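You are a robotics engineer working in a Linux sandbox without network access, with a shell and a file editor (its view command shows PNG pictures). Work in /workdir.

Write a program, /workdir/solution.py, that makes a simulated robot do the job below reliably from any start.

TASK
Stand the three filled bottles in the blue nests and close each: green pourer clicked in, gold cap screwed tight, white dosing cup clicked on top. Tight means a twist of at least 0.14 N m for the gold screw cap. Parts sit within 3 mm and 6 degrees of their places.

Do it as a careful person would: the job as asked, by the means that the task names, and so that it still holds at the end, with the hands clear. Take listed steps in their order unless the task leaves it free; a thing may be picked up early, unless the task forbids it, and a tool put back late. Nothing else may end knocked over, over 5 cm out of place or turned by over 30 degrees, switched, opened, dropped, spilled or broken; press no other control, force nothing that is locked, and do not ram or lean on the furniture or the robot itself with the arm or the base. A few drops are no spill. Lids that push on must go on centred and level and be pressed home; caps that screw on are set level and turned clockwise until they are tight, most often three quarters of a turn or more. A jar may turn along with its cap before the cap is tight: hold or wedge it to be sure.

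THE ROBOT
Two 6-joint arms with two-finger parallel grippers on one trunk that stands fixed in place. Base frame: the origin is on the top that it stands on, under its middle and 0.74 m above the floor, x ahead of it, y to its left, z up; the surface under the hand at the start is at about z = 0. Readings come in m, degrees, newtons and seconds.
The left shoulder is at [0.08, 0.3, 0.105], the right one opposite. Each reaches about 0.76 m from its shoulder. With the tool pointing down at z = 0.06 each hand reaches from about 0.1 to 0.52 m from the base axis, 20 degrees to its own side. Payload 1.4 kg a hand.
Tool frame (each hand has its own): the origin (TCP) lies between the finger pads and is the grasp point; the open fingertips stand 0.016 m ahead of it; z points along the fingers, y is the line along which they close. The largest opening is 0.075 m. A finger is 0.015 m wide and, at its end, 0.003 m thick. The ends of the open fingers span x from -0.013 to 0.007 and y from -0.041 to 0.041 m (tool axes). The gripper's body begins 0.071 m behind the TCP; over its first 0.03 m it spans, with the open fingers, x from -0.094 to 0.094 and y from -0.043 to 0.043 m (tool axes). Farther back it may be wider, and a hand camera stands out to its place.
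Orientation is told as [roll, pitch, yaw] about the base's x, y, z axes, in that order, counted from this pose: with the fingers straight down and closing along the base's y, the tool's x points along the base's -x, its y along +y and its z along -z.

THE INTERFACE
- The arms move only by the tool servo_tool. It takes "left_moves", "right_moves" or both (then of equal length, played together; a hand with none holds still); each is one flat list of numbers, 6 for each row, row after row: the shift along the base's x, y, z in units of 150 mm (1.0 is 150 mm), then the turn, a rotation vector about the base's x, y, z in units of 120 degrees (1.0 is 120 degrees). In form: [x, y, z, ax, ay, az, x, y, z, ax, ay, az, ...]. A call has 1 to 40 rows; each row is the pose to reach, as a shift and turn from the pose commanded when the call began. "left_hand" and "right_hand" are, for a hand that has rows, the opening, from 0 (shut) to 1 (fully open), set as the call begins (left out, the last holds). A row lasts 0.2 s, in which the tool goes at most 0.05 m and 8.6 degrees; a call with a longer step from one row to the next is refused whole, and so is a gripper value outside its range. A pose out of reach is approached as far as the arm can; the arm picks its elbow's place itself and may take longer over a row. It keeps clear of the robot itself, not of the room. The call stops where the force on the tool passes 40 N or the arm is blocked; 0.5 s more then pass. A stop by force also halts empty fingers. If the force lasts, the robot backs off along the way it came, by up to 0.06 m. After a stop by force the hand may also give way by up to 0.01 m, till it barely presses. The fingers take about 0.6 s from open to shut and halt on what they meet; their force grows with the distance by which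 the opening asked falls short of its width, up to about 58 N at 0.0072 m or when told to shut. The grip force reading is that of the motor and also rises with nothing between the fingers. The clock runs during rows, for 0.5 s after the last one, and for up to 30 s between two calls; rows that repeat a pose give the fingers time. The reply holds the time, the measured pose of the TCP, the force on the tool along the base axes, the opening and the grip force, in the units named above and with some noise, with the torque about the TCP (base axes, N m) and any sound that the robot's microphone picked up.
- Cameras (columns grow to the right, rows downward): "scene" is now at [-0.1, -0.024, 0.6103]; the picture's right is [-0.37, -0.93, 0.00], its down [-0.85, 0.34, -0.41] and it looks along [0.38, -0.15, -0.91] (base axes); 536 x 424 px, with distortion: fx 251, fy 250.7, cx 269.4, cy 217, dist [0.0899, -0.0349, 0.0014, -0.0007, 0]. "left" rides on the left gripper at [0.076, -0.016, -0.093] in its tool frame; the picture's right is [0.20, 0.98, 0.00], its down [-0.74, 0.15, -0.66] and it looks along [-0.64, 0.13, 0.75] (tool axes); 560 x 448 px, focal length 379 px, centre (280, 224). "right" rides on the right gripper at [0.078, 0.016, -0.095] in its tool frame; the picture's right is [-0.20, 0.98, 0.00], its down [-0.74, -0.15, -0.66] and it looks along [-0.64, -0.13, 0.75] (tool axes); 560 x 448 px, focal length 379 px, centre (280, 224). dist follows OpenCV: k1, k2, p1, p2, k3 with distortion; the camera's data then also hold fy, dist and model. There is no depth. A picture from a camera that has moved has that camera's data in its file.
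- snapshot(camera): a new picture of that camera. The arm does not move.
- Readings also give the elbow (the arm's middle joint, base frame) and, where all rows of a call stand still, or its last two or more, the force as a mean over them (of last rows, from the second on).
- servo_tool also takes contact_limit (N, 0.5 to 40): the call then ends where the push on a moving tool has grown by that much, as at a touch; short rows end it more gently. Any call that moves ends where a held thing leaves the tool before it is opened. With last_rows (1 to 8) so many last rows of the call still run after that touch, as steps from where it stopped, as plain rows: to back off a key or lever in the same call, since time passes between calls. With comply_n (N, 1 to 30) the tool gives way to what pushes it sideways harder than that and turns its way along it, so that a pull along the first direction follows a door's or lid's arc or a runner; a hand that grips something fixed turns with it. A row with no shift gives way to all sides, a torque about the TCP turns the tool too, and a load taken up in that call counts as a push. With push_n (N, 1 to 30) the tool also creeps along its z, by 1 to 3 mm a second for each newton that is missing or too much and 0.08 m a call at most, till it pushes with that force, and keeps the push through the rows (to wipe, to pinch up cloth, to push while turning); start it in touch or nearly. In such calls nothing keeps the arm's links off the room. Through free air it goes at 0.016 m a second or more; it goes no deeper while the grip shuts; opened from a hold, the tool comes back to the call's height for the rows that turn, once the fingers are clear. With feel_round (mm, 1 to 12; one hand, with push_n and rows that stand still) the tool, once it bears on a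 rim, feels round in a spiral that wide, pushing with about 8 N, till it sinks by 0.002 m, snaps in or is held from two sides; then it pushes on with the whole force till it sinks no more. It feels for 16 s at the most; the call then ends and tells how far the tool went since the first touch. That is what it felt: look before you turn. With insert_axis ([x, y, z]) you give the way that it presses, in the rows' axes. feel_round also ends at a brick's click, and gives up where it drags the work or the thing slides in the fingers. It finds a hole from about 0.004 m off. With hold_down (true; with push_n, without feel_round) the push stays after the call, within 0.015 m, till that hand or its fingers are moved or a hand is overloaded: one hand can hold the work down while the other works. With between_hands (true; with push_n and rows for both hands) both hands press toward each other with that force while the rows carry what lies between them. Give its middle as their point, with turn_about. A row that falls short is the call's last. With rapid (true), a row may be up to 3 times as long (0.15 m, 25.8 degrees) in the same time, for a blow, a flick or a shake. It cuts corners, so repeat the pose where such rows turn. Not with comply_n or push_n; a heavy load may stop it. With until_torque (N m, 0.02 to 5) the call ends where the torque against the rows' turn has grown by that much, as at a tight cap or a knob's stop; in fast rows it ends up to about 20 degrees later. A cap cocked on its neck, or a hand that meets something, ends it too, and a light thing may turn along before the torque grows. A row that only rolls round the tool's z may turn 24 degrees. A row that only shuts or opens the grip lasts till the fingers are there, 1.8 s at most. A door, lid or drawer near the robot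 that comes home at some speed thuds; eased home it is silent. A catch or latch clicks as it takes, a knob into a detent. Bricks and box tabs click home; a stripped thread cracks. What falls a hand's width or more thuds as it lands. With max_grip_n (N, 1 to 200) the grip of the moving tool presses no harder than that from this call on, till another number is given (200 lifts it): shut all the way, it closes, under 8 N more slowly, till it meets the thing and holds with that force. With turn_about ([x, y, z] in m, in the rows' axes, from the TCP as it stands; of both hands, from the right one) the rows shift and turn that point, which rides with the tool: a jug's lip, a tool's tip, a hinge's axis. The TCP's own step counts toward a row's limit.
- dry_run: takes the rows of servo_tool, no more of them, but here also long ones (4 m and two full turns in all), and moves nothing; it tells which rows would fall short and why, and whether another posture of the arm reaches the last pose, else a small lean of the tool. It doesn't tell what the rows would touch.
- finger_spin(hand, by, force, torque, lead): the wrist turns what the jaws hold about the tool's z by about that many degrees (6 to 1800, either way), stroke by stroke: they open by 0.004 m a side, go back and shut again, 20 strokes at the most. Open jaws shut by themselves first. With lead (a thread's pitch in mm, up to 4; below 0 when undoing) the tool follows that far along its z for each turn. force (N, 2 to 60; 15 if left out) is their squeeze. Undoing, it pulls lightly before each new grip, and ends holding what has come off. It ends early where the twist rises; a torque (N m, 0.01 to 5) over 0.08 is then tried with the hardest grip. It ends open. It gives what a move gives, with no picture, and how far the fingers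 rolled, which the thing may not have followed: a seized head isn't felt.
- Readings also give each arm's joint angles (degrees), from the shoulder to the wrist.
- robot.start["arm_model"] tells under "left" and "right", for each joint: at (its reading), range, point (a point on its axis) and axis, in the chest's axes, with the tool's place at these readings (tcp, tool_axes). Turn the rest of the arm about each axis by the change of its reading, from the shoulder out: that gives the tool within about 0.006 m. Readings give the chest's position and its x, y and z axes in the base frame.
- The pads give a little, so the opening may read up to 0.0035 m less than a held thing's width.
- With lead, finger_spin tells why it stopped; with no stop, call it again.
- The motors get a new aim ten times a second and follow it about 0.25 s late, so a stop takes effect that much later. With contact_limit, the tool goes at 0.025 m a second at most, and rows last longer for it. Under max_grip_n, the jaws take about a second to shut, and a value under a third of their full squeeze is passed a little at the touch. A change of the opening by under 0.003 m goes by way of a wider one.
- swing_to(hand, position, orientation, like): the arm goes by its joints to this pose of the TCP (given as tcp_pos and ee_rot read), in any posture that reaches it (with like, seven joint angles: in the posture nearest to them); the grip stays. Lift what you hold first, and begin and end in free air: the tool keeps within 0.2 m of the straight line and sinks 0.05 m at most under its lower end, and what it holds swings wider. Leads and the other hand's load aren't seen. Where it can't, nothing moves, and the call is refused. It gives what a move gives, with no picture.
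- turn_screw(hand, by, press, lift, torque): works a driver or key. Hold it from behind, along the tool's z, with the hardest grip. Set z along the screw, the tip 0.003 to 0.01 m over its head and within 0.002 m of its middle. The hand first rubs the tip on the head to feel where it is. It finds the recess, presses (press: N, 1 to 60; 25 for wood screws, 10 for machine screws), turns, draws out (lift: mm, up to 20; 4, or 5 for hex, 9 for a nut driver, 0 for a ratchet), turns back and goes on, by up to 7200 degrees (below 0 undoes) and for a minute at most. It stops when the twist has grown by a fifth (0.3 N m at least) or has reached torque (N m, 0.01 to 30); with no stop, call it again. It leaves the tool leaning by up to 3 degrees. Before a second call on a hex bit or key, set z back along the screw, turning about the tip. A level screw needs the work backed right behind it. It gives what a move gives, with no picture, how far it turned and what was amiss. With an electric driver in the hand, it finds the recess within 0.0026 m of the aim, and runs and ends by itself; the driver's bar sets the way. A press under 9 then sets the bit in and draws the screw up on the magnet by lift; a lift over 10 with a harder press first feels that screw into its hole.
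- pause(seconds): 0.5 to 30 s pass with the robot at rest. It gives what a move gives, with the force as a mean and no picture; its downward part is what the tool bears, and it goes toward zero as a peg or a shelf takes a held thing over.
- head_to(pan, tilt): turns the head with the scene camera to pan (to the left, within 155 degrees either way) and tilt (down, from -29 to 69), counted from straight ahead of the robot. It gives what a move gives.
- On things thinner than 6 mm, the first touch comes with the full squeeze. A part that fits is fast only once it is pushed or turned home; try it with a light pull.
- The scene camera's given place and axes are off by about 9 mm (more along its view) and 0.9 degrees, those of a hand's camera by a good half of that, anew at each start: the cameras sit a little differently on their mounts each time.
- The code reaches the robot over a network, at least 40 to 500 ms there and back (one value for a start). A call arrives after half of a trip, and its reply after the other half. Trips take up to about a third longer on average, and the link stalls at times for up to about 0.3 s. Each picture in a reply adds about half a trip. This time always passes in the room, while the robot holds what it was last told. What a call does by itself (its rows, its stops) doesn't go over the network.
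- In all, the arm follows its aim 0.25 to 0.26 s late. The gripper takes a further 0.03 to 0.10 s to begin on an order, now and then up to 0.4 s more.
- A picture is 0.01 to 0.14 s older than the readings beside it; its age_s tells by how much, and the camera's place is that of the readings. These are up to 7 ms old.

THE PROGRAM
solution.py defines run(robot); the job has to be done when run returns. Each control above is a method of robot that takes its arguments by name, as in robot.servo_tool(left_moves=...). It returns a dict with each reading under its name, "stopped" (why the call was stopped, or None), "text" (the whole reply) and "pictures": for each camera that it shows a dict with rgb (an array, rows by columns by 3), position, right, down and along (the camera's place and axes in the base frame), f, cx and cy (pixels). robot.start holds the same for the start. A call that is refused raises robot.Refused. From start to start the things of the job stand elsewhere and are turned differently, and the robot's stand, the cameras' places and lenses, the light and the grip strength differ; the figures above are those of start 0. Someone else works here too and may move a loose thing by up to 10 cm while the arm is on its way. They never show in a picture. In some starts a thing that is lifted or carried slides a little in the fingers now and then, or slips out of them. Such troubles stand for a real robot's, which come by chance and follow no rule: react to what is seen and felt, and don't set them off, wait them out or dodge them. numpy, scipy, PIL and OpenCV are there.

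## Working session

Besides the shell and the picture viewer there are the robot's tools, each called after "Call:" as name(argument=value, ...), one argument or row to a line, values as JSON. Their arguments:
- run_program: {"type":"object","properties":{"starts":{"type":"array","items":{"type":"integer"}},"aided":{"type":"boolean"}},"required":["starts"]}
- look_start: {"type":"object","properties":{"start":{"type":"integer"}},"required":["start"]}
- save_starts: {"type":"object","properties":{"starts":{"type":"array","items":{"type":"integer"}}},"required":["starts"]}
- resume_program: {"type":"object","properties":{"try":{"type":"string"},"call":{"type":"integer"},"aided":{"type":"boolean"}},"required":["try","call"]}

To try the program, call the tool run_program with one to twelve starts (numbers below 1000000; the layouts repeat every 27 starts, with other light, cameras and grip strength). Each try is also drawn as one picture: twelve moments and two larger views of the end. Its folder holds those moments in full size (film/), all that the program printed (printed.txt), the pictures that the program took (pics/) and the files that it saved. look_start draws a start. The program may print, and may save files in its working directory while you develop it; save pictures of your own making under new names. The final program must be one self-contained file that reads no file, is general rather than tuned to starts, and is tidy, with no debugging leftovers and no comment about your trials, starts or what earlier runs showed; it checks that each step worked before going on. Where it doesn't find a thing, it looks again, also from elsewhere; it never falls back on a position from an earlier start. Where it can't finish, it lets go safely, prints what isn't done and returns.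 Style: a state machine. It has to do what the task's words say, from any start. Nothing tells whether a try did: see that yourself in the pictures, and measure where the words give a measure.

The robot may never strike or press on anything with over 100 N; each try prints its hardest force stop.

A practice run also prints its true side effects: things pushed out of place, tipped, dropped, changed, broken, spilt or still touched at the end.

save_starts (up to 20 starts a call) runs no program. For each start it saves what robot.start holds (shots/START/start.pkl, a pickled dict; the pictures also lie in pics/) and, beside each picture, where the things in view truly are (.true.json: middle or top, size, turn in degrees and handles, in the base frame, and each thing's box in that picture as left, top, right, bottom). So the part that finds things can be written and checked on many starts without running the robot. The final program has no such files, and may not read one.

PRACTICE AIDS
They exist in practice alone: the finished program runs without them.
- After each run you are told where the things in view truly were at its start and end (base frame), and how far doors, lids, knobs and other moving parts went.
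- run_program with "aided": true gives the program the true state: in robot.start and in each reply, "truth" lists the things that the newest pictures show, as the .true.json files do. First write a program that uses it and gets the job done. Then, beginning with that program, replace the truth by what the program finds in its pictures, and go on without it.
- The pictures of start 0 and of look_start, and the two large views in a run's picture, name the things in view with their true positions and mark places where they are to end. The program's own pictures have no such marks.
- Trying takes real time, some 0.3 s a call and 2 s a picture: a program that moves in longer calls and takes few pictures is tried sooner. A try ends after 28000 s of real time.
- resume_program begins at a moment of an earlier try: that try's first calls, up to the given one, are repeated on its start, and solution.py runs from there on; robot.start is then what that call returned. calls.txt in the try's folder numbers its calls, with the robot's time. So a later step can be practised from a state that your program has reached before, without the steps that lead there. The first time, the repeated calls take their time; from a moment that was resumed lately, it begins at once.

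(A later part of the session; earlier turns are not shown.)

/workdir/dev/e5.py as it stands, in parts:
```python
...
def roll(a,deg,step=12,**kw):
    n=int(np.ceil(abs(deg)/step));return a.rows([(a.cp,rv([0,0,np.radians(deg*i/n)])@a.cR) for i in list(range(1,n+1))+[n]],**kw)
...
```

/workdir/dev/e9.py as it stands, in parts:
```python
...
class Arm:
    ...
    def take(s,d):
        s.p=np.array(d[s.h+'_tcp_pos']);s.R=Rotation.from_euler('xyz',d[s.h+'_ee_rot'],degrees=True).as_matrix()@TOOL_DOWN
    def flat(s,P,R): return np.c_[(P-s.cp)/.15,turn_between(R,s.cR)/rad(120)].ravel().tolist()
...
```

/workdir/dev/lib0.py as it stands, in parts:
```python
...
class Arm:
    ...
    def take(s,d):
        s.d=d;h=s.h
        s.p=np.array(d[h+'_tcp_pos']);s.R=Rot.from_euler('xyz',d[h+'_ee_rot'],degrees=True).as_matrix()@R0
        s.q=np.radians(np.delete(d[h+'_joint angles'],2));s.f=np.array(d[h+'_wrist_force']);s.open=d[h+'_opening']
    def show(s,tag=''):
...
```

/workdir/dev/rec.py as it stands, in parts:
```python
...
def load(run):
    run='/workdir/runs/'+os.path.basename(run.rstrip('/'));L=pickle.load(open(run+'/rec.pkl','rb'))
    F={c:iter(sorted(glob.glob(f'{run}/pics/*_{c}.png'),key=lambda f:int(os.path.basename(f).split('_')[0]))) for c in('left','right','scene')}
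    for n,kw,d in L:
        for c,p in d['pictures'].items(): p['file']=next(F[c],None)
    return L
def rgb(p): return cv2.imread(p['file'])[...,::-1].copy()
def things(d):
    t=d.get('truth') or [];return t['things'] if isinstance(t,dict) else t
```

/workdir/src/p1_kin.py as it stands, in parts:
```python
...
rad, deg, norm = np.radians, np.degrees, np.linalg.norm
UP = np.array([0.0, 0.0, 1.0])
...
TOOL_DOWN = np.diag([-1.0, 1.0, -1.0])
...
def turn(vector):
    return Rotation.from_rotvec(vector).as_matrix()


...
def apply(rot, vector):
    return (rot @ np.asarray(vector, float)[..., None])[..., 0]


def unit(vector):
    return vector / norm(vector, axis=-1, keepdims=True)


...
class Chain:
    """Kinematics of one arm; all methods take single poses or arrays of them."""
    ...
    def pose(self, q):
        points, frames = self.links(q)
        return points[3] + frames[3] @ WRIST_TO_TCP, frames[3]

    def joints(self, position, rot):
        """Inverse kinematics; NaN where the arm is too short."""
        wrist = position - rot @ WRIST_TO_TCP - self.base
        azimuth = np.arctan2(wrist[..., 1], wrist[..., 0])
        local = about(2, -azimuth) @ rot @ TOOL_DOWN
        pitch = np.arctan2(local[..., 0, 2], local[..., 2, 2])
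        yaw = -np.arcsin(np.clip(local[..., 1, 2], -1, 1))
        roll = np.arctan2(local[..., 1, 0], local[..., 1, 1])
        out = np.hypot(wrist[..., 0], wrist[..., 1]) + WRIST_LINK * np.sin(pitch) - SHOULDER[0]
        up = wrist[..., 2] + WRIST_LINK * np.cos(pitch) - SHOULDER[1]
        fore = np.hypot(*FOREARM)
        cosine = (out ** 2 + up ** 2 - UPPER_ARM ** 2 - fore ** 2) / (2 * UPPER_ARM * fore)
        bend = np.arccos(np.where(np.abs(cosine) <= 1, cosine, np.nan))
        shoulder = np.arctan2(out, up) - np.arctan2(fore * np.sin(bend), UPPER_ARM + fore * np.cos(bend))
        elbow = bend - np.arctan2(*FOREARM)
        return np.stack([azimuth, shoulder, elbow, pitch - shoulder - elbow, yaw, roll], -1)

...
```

View /workdir/dev/m2.png

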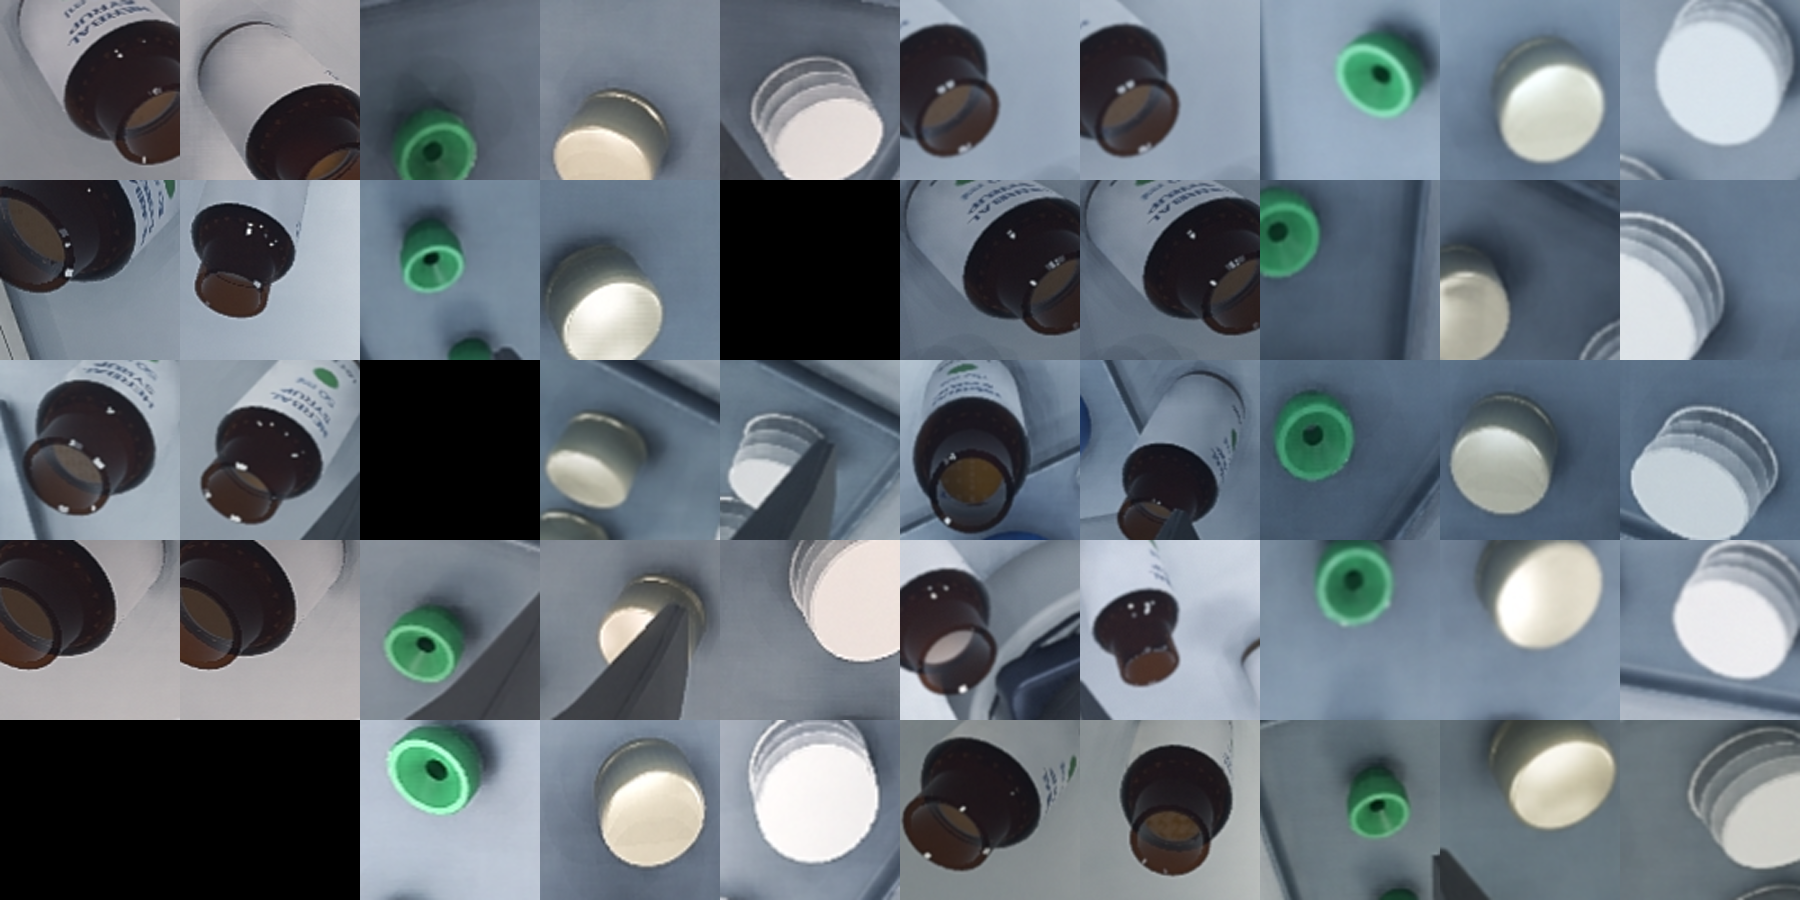

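```bash
cd /workdir/dev; cat f1.py | head -30; cat > v2.py <<'E'
import sys;sys.path[:0]=['/workdir/src']
from p1_kin import *
from rec import *
rows=[];full=[]
for run in ('018_start25','019_start1','019_start20','019_start22'):
    L=load(run);S=[rgb(list(d['pictures'].values())[0]) for n,kw,d in L if n=='snapshot']
    m=np.median(S[:-1],0).astype(np.uint8);g=m.max(2);row=[]
    for x0,x1 in((100,270),(290,470)):
        ys,xs=np.nonzero(g[100:300,x0:x1]<.62*np.median(g[:100]));k=ys.argmin();c=(float(xs[k]+x0),float(ys[k]+100+20))
        row.append(cv2.resize(cv2.getRectSubPix(m,(56,56),c),(336,336),interpolation=cv2.INTER_CUBIC))
    rows.append(np.hstack(row));full.append(cv2.resize(m,(420,336)))
cv2.imwrite('m2.png',np.hstack([np.vstack(rows[:2]),np.vstack(full[:2]),np.vstack(rows[2:])])[...,::-1])
E
python3 v2.py
```

```text
import sys;sys.path.insert(0,'/workdir/dev')
from vis0 import *
from scipy.optimize import least_squares
# nominal mount
def mount(h):
    Rs=[];ts=[]
    for s in range(27):
        d=pickle.load(open(f'shots/{s}/start.pkl','rb'));q=np.radians(np.delete(d[h+'_joint angles'],2));p,T=Kin(h).fk(q);R,t=campose(d['pictures'][h]);Rs.append(T.T@R);ts.append(T.T@(t-p))
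    return Rot.from_matrix(Rs).mean().as_matrix(),np.median(ts,0)
def tip(img,u0,v0,r=45):
    g=cv2.GaussianBlur(img.astype(np.float32).mean(2),(0,0),.7);w=g[v0-r:v0+r+25,u0-r:u0+r]
    th=(np.percentile(w,4)+np.percentile(w,70))/2;n,l,st,c=cv2.connectedComponentsWithStats((cv2.resize(w,None,fx=4,fy=4)<th).astype(np.uint8))
    k=1+np.argmax(st[1:,4]);ys,xs=np.nonzero(l==k);m=ys<ys.min()+10
    return np.array([(xs[m].mean()+.5)/4+u0-r,ys.min()/4+v0-r])
def ray(uv,R): return R@np.r_[(np.array(uv)-[280,224])/379.3,1]
if __name__=='__main__':
  for h,g in (('left',[(182,170),(385,205)]),('right',[(175,190),(385,155)])):
    R,t=mount(h);print(h,t,np.degrees(lg(R)),R.T);o=[]
    for s in range(27):
        img=pickle.load(open(f'shots/{s}/start.pkl','rb'))['pictures'][h]['rgb'];a,b=[tip(img,*x) for x in g]
        ra,rb=ray(a,R),ray(b,R);l=np.linalg.lstsq(np.c_[-ra,rb],[0,.078,0],rcond=None)[0];M=t+(ra*l[0]+rb*l[1])/2;o.append(np.r_[a,b,M*1e3,np.linalg.norm(rb*l[1]-ra*l[0]-[0,.078,0])*1e3])
    o=np.array(o);k=o[:,7]<2.5;print(o[k].mean(0),o[k].std(0),k.sum())
  L=[e for e in pickle.load(open('runs/006_start0/log.pkl','rb')) if e.get('tag')=='fingers']
  for e,w in zip(L[:4],(75,60.3,44.9,30.1)):
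    img=e['d']['pictures']['right']['rgb'];print(w,tip(img,int(170+(75-w)*1.3),200,25),tip(img,int(381-(75-w)*1.42),165,25))
  for nm,a,b,sg in [('tipL',(170.4,199.2),(228,189.6),1),('innerfar',(183.6,221.2),(238.8,211.2),1),('knee',(134,248.8),(201.2,242),1),('outer',(34,366),(116,356.8),1),('pad',(94,377.2),(186,368),1),('tipR',(381.6,164),(317.6,174.4),-1),('kneeR',(422,211.2),(343.2,222),-1),('cornerR',(481.2,374.8),(362,386),-1)]:
    ra,rb=ray(a,R),ray(b,R);l=np.linalg.lstsq(np.c_[-ra,rb],[0,.02245*sg,0],rcond=None)[0];print(nm,((t+ra*l[0])*1e3+[0,37.5*sg,0]).round(1))
```

View /workdir/dev/m2.png

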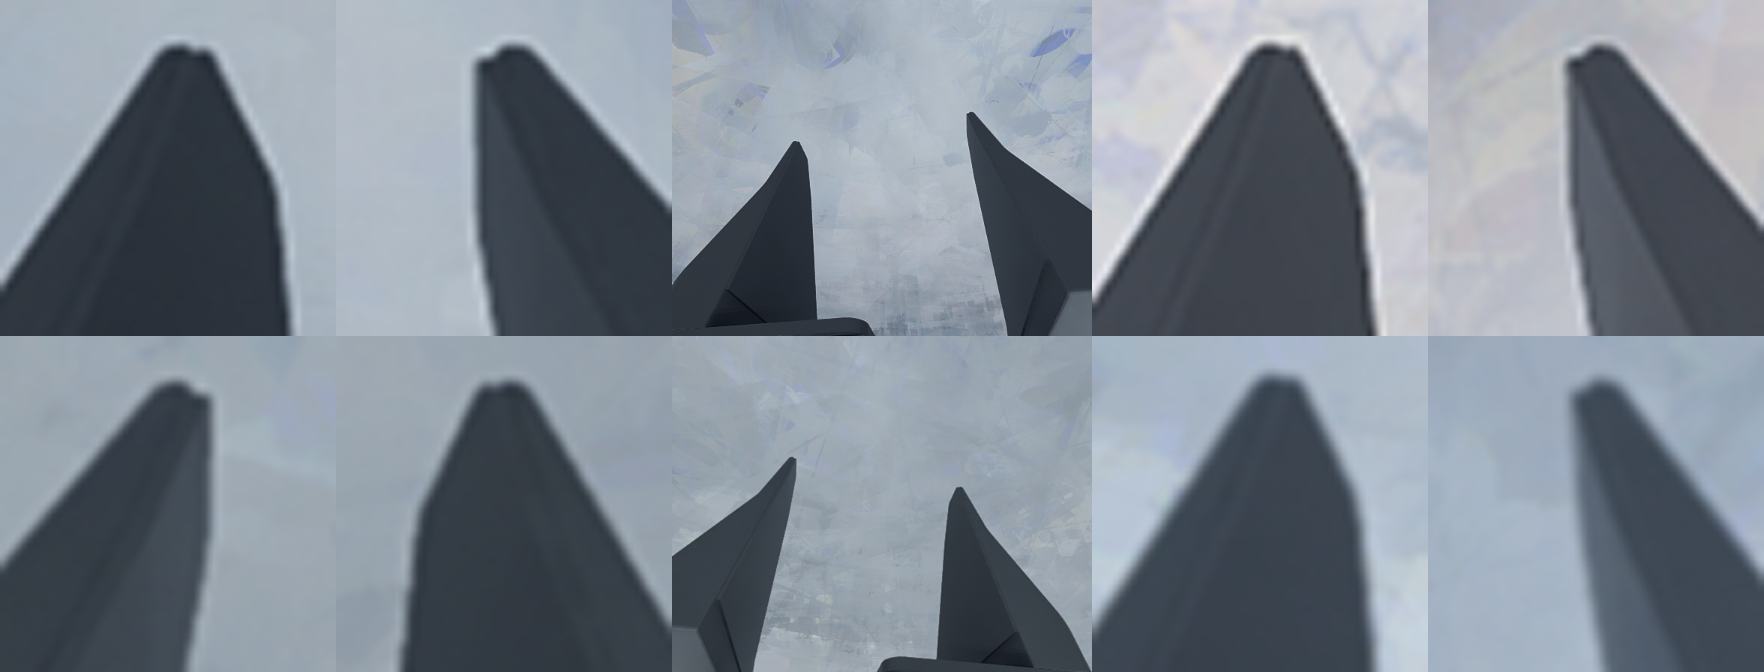

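```bash
cd /workdir; cat > src/p2_vision.py <<'E'
from p1_kin import *  # build: drop


# ---------------------------------------------------------------- the things

class Shape:
    """A turned part. Profiles are (radius, height) in mm: convex pieces give its outline, rims the
    creases inside it, and core the stretch by whose colour it is first noticed."""

    def __init__(self, height, radius, pieces, core, contrast, rims=(), floor=0.0):
        self.height, self.radius, self.floor = height * 1e-3, radius * 1e-3, floor * 1e-3
        self.pieces = [np.array(piece) * 1e-3 for piece in pieces]
        self.rims = [np.array(rim) * 1e-3 for rim in rims]
        self.core, self.contrast = np.array(core) * 1e-3, contrast
        self.middle = self.core[:, 1].mean()


SHAPES = {
    "nest": Shape(32, 28, [[(28.1, 6.8), (28.1, 31.6), (27.6, 32.2)]], [(28, 7), (28, 32)], 0.16),
    "bottle": Shape(93, 17.6, [[(11.5, 75), (11.5, 92.6)], [(17.5, 65.4), (16.7, 68.8), (15.1, 71.8), (11.2, 75)]],
                    [(17.5, 66), (11.5, 93)], 0.45),
    "pourer": Shape(18, 10.6, [[(10.6, 8.7), (10.4, 17.4), (10, 17.7)], [(7.8, 0), (8.75, 1.5), (8.8, 9)]],
                    [(9, 1), (10.5, 18)], 0.12, floor=4),
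    "cap": Shape(24, 14, [[(14.0, 1.5), (13.8, 22.7), (12.8, 23.4)]], [(14, 1), (13.7, 23)], 0.05, floor=4),
    "cup": Shape(26, 17.6, [[(18, 0.2), (17.5, 2), (16.9, 24.5), (16, 25.4)]], [(16.7, 24.9), (16.7, 25)], 0.15,
                 rims=[(16.5, 25.0)], floor=4),
}
CIRCLE = np.stack([np.cos(np.arange(64) * np.pi / 32), np.sin(np.arange(64) * np.pi / 32)], -1)

# The gripper in tool axes; finger points count y from the pad's face.
FINGERTIP = np.array([6.7, 1.4, 16.0]) * 1e-3
FINGER = [np.array(piece) * 1e-3 for piece in (
    [(6.7, 0, 16), (6.7, 3, 16), (-4, 0, 16), (-4, 3, 16), (8.2, 7, -12), (8.2, 0, -12), (-20, 0, -12)],
    [(8.2, 7, -12), (8.2, 0, -12), (-20, 0, -12), (8, 22.5, -48.7), (8, 27, -72), (9, 0, -72), (-55, 0, -72)])]


def axes_round(axis):
    first = unit(np.cross(axis, [1.0, 0, 0] if abs(axis[0]) < 0.8 else [0, 1.0, 0]))
    return np.stack([first, np.cross(axis, first), axis])


class Picture:
    """One hand camera picture. Points are in the camera's axes unless said otherwise."""

    def __init__(self, data):
        self.rgb = data["rgb"].astype(np.float32)
        self.focal, self.centre = data["f"], np.array([data["cx"], data["cy"]])
        self.size = np.array(self.rgb.shape[1::-1])
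        self.hidden = np.zeros(self.rgb.shape[:2], np.uint8)
        self._tints = None

    def project(self, points):
        return points[..., :2] / np.maximum(points[..., 2:], 1e-3) * self.focal + self.centre

    def rays(self, pixels):
        flat = (np.asarray(pixels, float) - self.centre) / self.focal
        return np.concatenate([flat, np.ones_like(flat[..., :1])], -1)

    def sample(self, image, pixels):
        grid = (pixels - 0.5).astype(np.float32)
        return cv2.remap(image, grid[..., 0], grid[..., 1], cv2.INTER_LINEAR, borderMode=cv2.BORDER_REPLICATE)

    def shows(self, pixels, hidden=None):
        inside = np.all((pixels > 2) & (pixels < self.size - 2), -1)
        index = np.clip(pixels, 0, self.size - 1).astype(int)
        return inside & ((self.hidden if hidden is None else hidden)[index[..., 1], index[..., 0]] == 0)

    def covered(self, bodies, margin=2):
        """The hidden mask with the convex hulls of some sets of points added."""
        mask = np.zeros_like(self.hidden)
        for points in bodies:
            hull = cv2.convexHull(np.clip(self.project(points) - 0.5, -4e3, 4e3).astype(np.float32))
            cv2.fillConvexPoly(mask, np.round(hull * 8).astype(np.int32), 1, shift=3)
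        disc = cv2.getStructuringElement(cv2.MORPH_ELLIPSE, (2 * margin + 1,) * 2)
        return self.hidden | cv2.dilate(mask, disc)

    def tint(self, kind):
        """An image that is high on things of this kind, with the bench's grey taken as neutral."""
        if self._tints is None:
            pixels = self.rgb[::4, ::4][self.hidden[::4, ::4] == 0]
            level = pixels.mean(1)
            plain = (level >= np.median(level)) & (np.ptp(pixels, axis=1) < 0.45 * level)
            grey = np.median(pixels[plain] if plain.sum() > 50 else pixels, 0)
            red, green, blue = cv2.split(cv2.GaussianBlur(self.rgb, (0, 0), 0.8) / grey.astype(np.float32))
            total = red + green + blue + 0.3
            self._tints = {
                "nest": (blue - np.maximum(red, 0.8 * green)) * 1.5 / total,
                "pourer": (green - np.maximum(red, blue)) * 2 / total,
                "cap": (np.minimum(red, green) - blue) * 2 / total,
                "bottle": -np.log(blue + 0.12) + 3 * np.clip((red - green) / total, -0.1, 0.1),
                "cup": np.log(np.minimum(np.minimum(red, green), blue) + 0.1),
            }
        return self._tints[kind]

    def edges(self, pixels, normals, reach, hidden):
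        """Distance along each normal to the nearest strong edge, and that edge's strength."""
        steps = np.arange(-reach - 1, reach + 1.01, 0.5)
        along = normals[:, None, ::-1] * [-1, 1]
        line = pixels[:, None] + steps[:, None] * normals[:, None]
        profile = sum(self.sample(self.rgb, line + k * along) for k in (-1, 0, 1)) / 3
        slope, steps = norm(profile[:, 2:] - profile[:, :-2], axis=2), steps[1:-1]
        rows = np.arange(len(slope))
        peak = np.argmax((slope * np.exp(-0.5 * (steps / (0.9 * reach)) ** 2))[:, 1:-1], 1) + 1
        for _ in range(2):
            uphill = (slope[rows, peak + 1] > slope[rows, peak]) * 1 - (slope[rows, peak - 1] > slope[rows, peak])
            peak = np.clip(peak + uphill, 1, len(steps) - 2)
        before, best, after = (slope[rows, peak + k] for k in (-1, 0, 1))
        offset = steps[peak] + 0.25 * np.clip((before - after) / np.minimum(before - 2 * best + after, -1e-6), -2, 2)
        return offset, best * (best > 3.5) * self.shows(pixels + offset[:, None] * normals, hidden)


def solid(piece, foot, axis):
    """Points on a turned profile that stands at foot."""
    rings = np.concatenate([np.c_[CIRCLE * radius, np.full(len(CIRCLE), z)] for radius, z in piece])
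    return foot + rings @ axes_round(axis)


def outline(picture, shape, foot, axis):
    """Points, about 2.5 pixels apart, where the shape shows an edge, with their normals in the picture."""
    loops = []
    for piece in shape.pieces + [rim[None] for rim in shape.rims]:
        corners = solid(piece, foot, axis)
        corners = corners[cv2.convexHull(picture.project(corners).astype(np.float32), returnPoints=False)[:, 0]]
        pixels = picture.project(corners)
        sides = np.roll(pixels, -1, 0) - pixels
        lengths = norm(sides, axis=1) + 1e-9
        normals = sides[:, ::-1] * [1, -1] / lengths[:, None]
        normals *= np.sign(np.sum(normals * (pixels - pixels.mean(0))))
        ends = np.r_[0, np.cumsum(lengths)]
        marks = np.linspace(0, ends[-1], int(np.clip(ends[-1] / 2.5, 20, 160)), endpoint=False)
        side = np.searchsorted(ends, marks, "right") - 1
        share = ((marks - ends[side]) / lengths[side])[:, None]
        points = corners[side] * (1 - share) + np.roll(corners, -1, 0)[side] * share
        loops.append((points, normals[side], normals, np.sum(pixels * normals, 1)))
    kept = []
    for i, (points, normals, _, _) in enumerate(loops):
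        outside = [(picture.project(points) @ other[2].T - other[3]).max(1) for other in loops[:len(shape.pieces)]]
        if i < len(shape.pieces):
            keep = np.all([gap > (j < i) for j, gap in enumerate(outside) if j != i] + [points[:, 2] > 0], 0)
        else:
            keep = outside[0] < -3
        kept.append((points[keep], normals[keep]))
    return np.concatenate([k[0] for k in kept]), np.concatenate([k[1] for k in kept])


class Fit:
    """A shape fitted to the edges in a picture: its foot, how well that is known, and how well it matches."""

    def __init__(self, picture, shape, foot, axis, hidden=None, prior=None, reaches=(6, 4, 2.5, 2)):
        prior = np.eye(3) / 0.03 ** 2 if prior is None else prior
        self.foot, self.axis, self.match, self.seen = foot.copy(), axis, 0.0, 0.0
        self.information = np.zeros((3, 3))
        for reach in reaches:
            points, normals = outline(picture, shape, self.foot, axis)
            if len(points) < 8 or self.foot[2] < 0.04:
                self.match = 0.0
                return
            pixels = picture.project(points)
            offset, strength = picture.edges(pixels, normals, reach, hidden)
            slopes = np.c_[normals, -np.sum(normals * points[:, :2] / points[:, 2:], 1)] * picture.focal / points[:, 2:]
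            shift = np.zeros(3)
            for scale in (reach / 2, reach / 4, reach / 4):
                weight = np.minimum(strength / 15, 1) / (1 + ((offset - slopes @ shift) / scale) ** 2) ** 2
                self.information = slopes.T @ (slopes * weight[:, None])
                shift = np.linalg.solve(self.information + prior, slopes.T @ (weight * offset) + prior @ (foot - self.foot))
            self.foot = self.foot + shift
            visible = picture.shows(pixels, hidden)
            self.seen = visible.mean()
            self.match = np.sum((np.abs(offset - slopes @ shift) < 0.8) & (strength > 0)) / max(visible.sum(), 1)


def notice(picture, kind, up, height, floor):
    """Rough feet of upright things of one kind on a level plane, best first, found by their colour.

    up is the vertical in camera axes and height the camera's height; floor is that of the plane."""
    shape, tint = SHAPES[kind], picture.tint(kind)
    level = axes_round(up)
    pixels = np.stack(np.meshgrid(np.arange(1.5, picture.size[0], 3), np.arange(1.5, picture.size[1], 3)), -1).reshape(-1, 2)
    busy = cv2.dilate(tint, np.ones((9, 9))) - cv2.blur(tint, (101, 101))
    rays = picture.rays(pixels)
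    fall = -rays @ up
    keep = (fall > 0.3) & (picture.sample(busy, pixels[None])[0] > 0.4 * shape.contrast if len(pixels) < 32000 else True)
    drop = height - floor - shape.middle
    middles = (rays[keep] * (drop / fall[keep])[:, None]) @ level[:2].T
    if drop < 0.03 or not len(middles):
        return []
    spokes = CIRCLE[::3]
    scales = drop / (height - floor - shape.core[:, 1])
    extent = middles @ spokes.T * scales[:, None, None] + (shape.core[:, 0] * scales)[:, None, None]
    ring = extent.argmax(0)
    centres, radii = middles[:, None] * scales[ring][..., None], (shape.core[:, 0] * scales)[ring][..., None]
    inner, outer = (picture.project((centres + radii * k * spokes) @ level[:2] - drop * up) for k in (0.78, 1.25))
    visible = picture.shows(inner) & picture.shows(outer)
    step = np.clip((picture.sample(tint, inner) - picture.sample(tint, outer)) / shape.contrast, -1, 1)
    score = np.sum(step * visible, 1) / np.maximum(visible.sum(1), 0.7 * len(spokes))
    score += 0.05 * np.mean(visible * np.abs(step), 1)
    feet = []
    while len(feet) < 8 and score.max() > 0.5:
        best = middles[score.argmax()]
        near = norm(middles - best, axis=1) < 1.5 * shape.radius
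        top = near & (score > score.max() - 0.05)
        feet.append(middles[top].mean(0) @ level[:2] - (height - floor) * up)
        score[near] = 0
    return feet


def find_fingertip(grey, guess):
    """The topmost point of the dark finger near a guessed pixel, or None."""
    left, top = np.maximum(np.round(guess).astype(int) - 50, 0)
    window = cv2.resize(cv2.GaussianBlur(grey, (0, 0), 0.7)[top:top + 120, left:left + 100], None, fx=4, fy=4)
    dark = window < (np.percentile(window, 4) + np.percentile(window, 70)) / 2
    count, labels = cv2.connectedComponents(dark.astype(np.uint8))
    if count < 2 or not labels[-1].any():
        return None
    rows, columns = np.nonzero(labels == np.bincount(labels[-1])[1:].argmax() + 1)
    if rows.min() == 0:
        return None
    return np.array([(columns[rows < rows.min() + 10].mean() + 0.5) / 4 + left, rows.min() / 4 + top])
E
cat > src/p3_calib.py <<'E'
from p2_vision import *  # build: drop


# ---------------------------------------------------------------- calibration and map

def camera_pose(data):
    left, _, right = np.linalg.svd(np.stack([data["right"], data["down"], data["along"]], 1))
    return np.array(data["position"], float), left @ right


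def read_pose(reply, hand):
    rot = Rotation.from_euler("xyz", reply[hand + "_ee_rot"], degrees=True).as_matrix()
    return np.array(reply[hand + "_tcp_pos"], float), rot @ TOOL_DOWN


class Calibration:
    """How the true hand and its camera differ from what the motors report.

    Values: six joint offsets, four sags under gravity, the camera's turn and shift on its mount, and the
    arm's height over the bench."""

    SPREAD = np.r_[rad([0.05, 2, 2, 2, 2, 2]), rad([1, 1, 1, 1]), rad([0.7] * 3), [0.005] * 3, 0.002]

    def __init__(self, chain, hand, start):
        self.chain = chain
        tcp, tool = read_pose(start, hand)
        place, axes = camera_pose(start["pictures"][hand])
        self.given_place, self.given_axes = tool.T @ (place - tcp), tool.T @ axes
        self.values = np.zeros(len(self.SPREAD))
        self.tips = []

    def joints_of(self, data):
        """The joint readings at which a picture was taken."""
        place, axes = camera_pose(data)
        tool = axes @ self.given_axes.T
        return self.chain.joints(place - tool @ self.given_place, tool)

    def mount(self, values=None):
        values = self.values if values is None else values
        return self.given_place + values[13:16], turn(values[10:13]) @ self.given_axes

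    def error(self, q, values=None):
        values = self.values if values is None else values
        upper, fore, hand = np.sin(q[..., 1]), np.cos(q[..., 1:3].sum(-1)) - 0.8, np.sin(q[..., 1:4].sum(-1))
        error = np.zeros_like(q) + values[:6]
        error[..., 1] += values[6] * upper + values[7] * fore
        error[..., 2] += values[8] * fore
        error[..., 3] += values[9] * hand
        return error

    def tool(self, q, values=None):
        values = self.values if values is None else values
        tcp, rot = self.chain.pose(q + self.error(q, values))
        return tcp + UP * values[16], rot

    def camera(self, q, values=None):
        (tcp, rot), (place, axes) = self.tool(q, values), self.mount(values)
        return tcp + rot @ place, rot @ axes

    def joints_for(self, tcp, rot):
        """The joint readings at which the hand truly has this pose."""
        true = self.chain.joints(tcp - UP * self.values[16], rot)
        return true - self.error(true - self.error(true))

    def to_camera(self, points, values=None):
        place, axes = self.mount(values)
        return (points - place) @ axes

    def tip_errors(self, values):
        """How far, in units of their noise, the fingertips are seen from where they should be."""
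        if not self.tips:
            return np.zeros(0)
        points = self.to_camera(np.array([point for point, _ in self.tips]), values)
        return ((points[:, :2] / points[:, 2:] - [ray[:2] for _, ray in self.tips]) / 0.0008).ravel()

    def adjust(self, sightings, feet, floors):
        """Fit the values and the things' feet to sightings, each (joints, point, root of information, thing)."""
        q, seen, roots, which = (np.array(column) for column in zip(*sightings))
        count, rows = len(self.values), np.arange(len(which))

        def errors(values):
            place, axes = self.camera(q, values)
            whiten = roots @ np.swapaxes(axes, 1, 2)
            return apply(whiten, feet[which] - place) - apply(roots, seen), whiten

        for _ in range(6):
            error, whiten = errors(self.values)
            tips = self.tip_errors(self.values)
            nudged = self.values + 1e-6 * np.eye(count)
            slopes = np.zeros((len(which), 3, count + feet.size))
            slopes[..., :count] = np.stack([(errors(values)[0] - error) / 1e-6 for values in nudged], -1)
            for axis in range(3):
                slopes[rows, :, count + 3 * which + axis] = whiten[..., axis]
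            weight = 1 / np.sqrt(1 + np.sum(error ** 2, 1) / 9)
            slopes = (slopes * weight[:, None, None]).reshape(-1, slopes.shape[-1])
            tip_slopes = np.stack([(self.tip_errors(values) - tips) / 1e-6 for values in nudged], -1)
            lift = feet[:, 2] - floors
            firmness = np.r_[self.SPREAD ** -2, np.c_[np.ones((len(feet), 2)), 1 / (0.0004 ** 2 + lift ** 2 / 2)].ravel()]
            normal = slopes.T @ slopes + np.diag(firmness)
            pull = slopes.T @ (error * weight[:, None]).ravel() + firmness * np.r_[self.values, np.outer(lift, UP).ravel()]
            normal[:count, :count] += tip_slopes.T @ tip_slopes
            pull[:count] += tip_slopes.T @ tips
            step = np.linalg.solve(normal, -pull)
            self.values = self.values + step[:count]
            feet = feet + step[count:].reshape(-1, 3)
        return feet, norm(errors(self.values)[0], axis=1)
E
cat > dev/v3.py <<'E'
import sys,time;sys.path[:0]=['/workdir/src']
from p3_calib import *
from rec import *
np.set_printoptions(precision=2,suppress=True,linewidth=170)
WORD=dict(bottle='amber',pourer='pourer',cap='gold',cup='dosing')
def fingers(cal,op): return [cal.to_camera((p+[0,op/2,0])*[1,s,1]) for p in FINGER for s in(1,-1)]
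def prep(run):
    L=load(run);S=[d for n,kw,d in L if n=='snapshot'];h=list(S[0]['pictures'])[0];cal=Calibration(Chain(h),h,L[0][2])
    P=[]
    for d in S:
        p=d['pictures'][h];p['rgb']=rgb(p);x=Picture(p);x.q=cal.joints_of(p);x.truth=things(d);P.append(x)
    grey=np.median([x.rgb.mean(2) for x in P[:-1]],0)
    for s in(1,-1):
        pt=(FINGERTIP+[0,.0375,0])*[1,s,1];t=find_fingertip(grey,P[0].project(cal.to_camera(pt)));cal.tips.append((pt,P[0].rays(t)))
    from scipy.optimize import least_squares
    cal.values=least_squares(lambda v:np.r_[cal.tip_errors(v),v/cal.SPREAD],cal.values,x_scale=cal.SPREAD).x
    op=[d[h+'_opening'] for n,kw,d in L if n=='pause'][-1]
    for x in P: x.hidden=x.covered(fingers(cal,op if x is P[-1] else .075),3);x.hidden[400:]=1
    T={}
    for n,kw,d in L:
        for t in things(d):
            for k,w in WORD.items():
                if w in t['name']:T[tuple(t['centre'])]=k
    return cal,P,T,op
def detect(cal,x):
    c,R=cal.camera(x.q);up=R[2];out=[]
    for k,sh in SHAPES.items():
        for f in notice(x,k,up,c[2],sh.floor):
            ft=Fit(x,sh,f,up);out.append((k,ft,c+R@ft.foot,c+R@f))
    return out
if __name__=='__main__':
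  tiles=[]
  for run in sys.argv[1:]:
    cal,P,T,op=prep(run);t0=time.time()
    for i,x in enumerate(P):
        im=x.rgb.astype(np.uint8);im[x.hidden>0]//=2
        for k,ft,W,W0 in detect(cal,x):
            good=ft.match>.6 and abs(W[2]-SHAPES[k].floor)<.035
            pts,_=outline(x,SHAPES[k],ft.foot,ft.axis);uv=x.project(pts)
            for u in uv: cv2.circle(im,tuple(u.astype(int)),1,(255,255,0) if good else (255,0,0),-1)
            cv2.putText(im,f'{k[:3]}{ft.match*100:.0f} {W[2]*1e3:.0f}',tuple(uv.mean(0).astype(int)-[30,0]),0,.6,(255,0,255) if good else (255,0,0),2)
        tiles.append(cv2.resize(im[:380],None,fx=.66,fy=.66,interpolation=cv2.INTER_AREA))
    print(run,time.time()-t0,deg(cal.values[10:13]),cal.values[13:16]*1e3)
  cv2.imwrite('m2.png',np.vstack([np.hstack(tiles[i:i+5]) for i in range(0,len(tiles),5)])[...,::-1])
E
cd dev; python3 v3.py 019_start3
```

```text
019_start3 6.937116622924805 [-0.24 -0.01  0.08] [ 3.83  5.33 -6.16]
```

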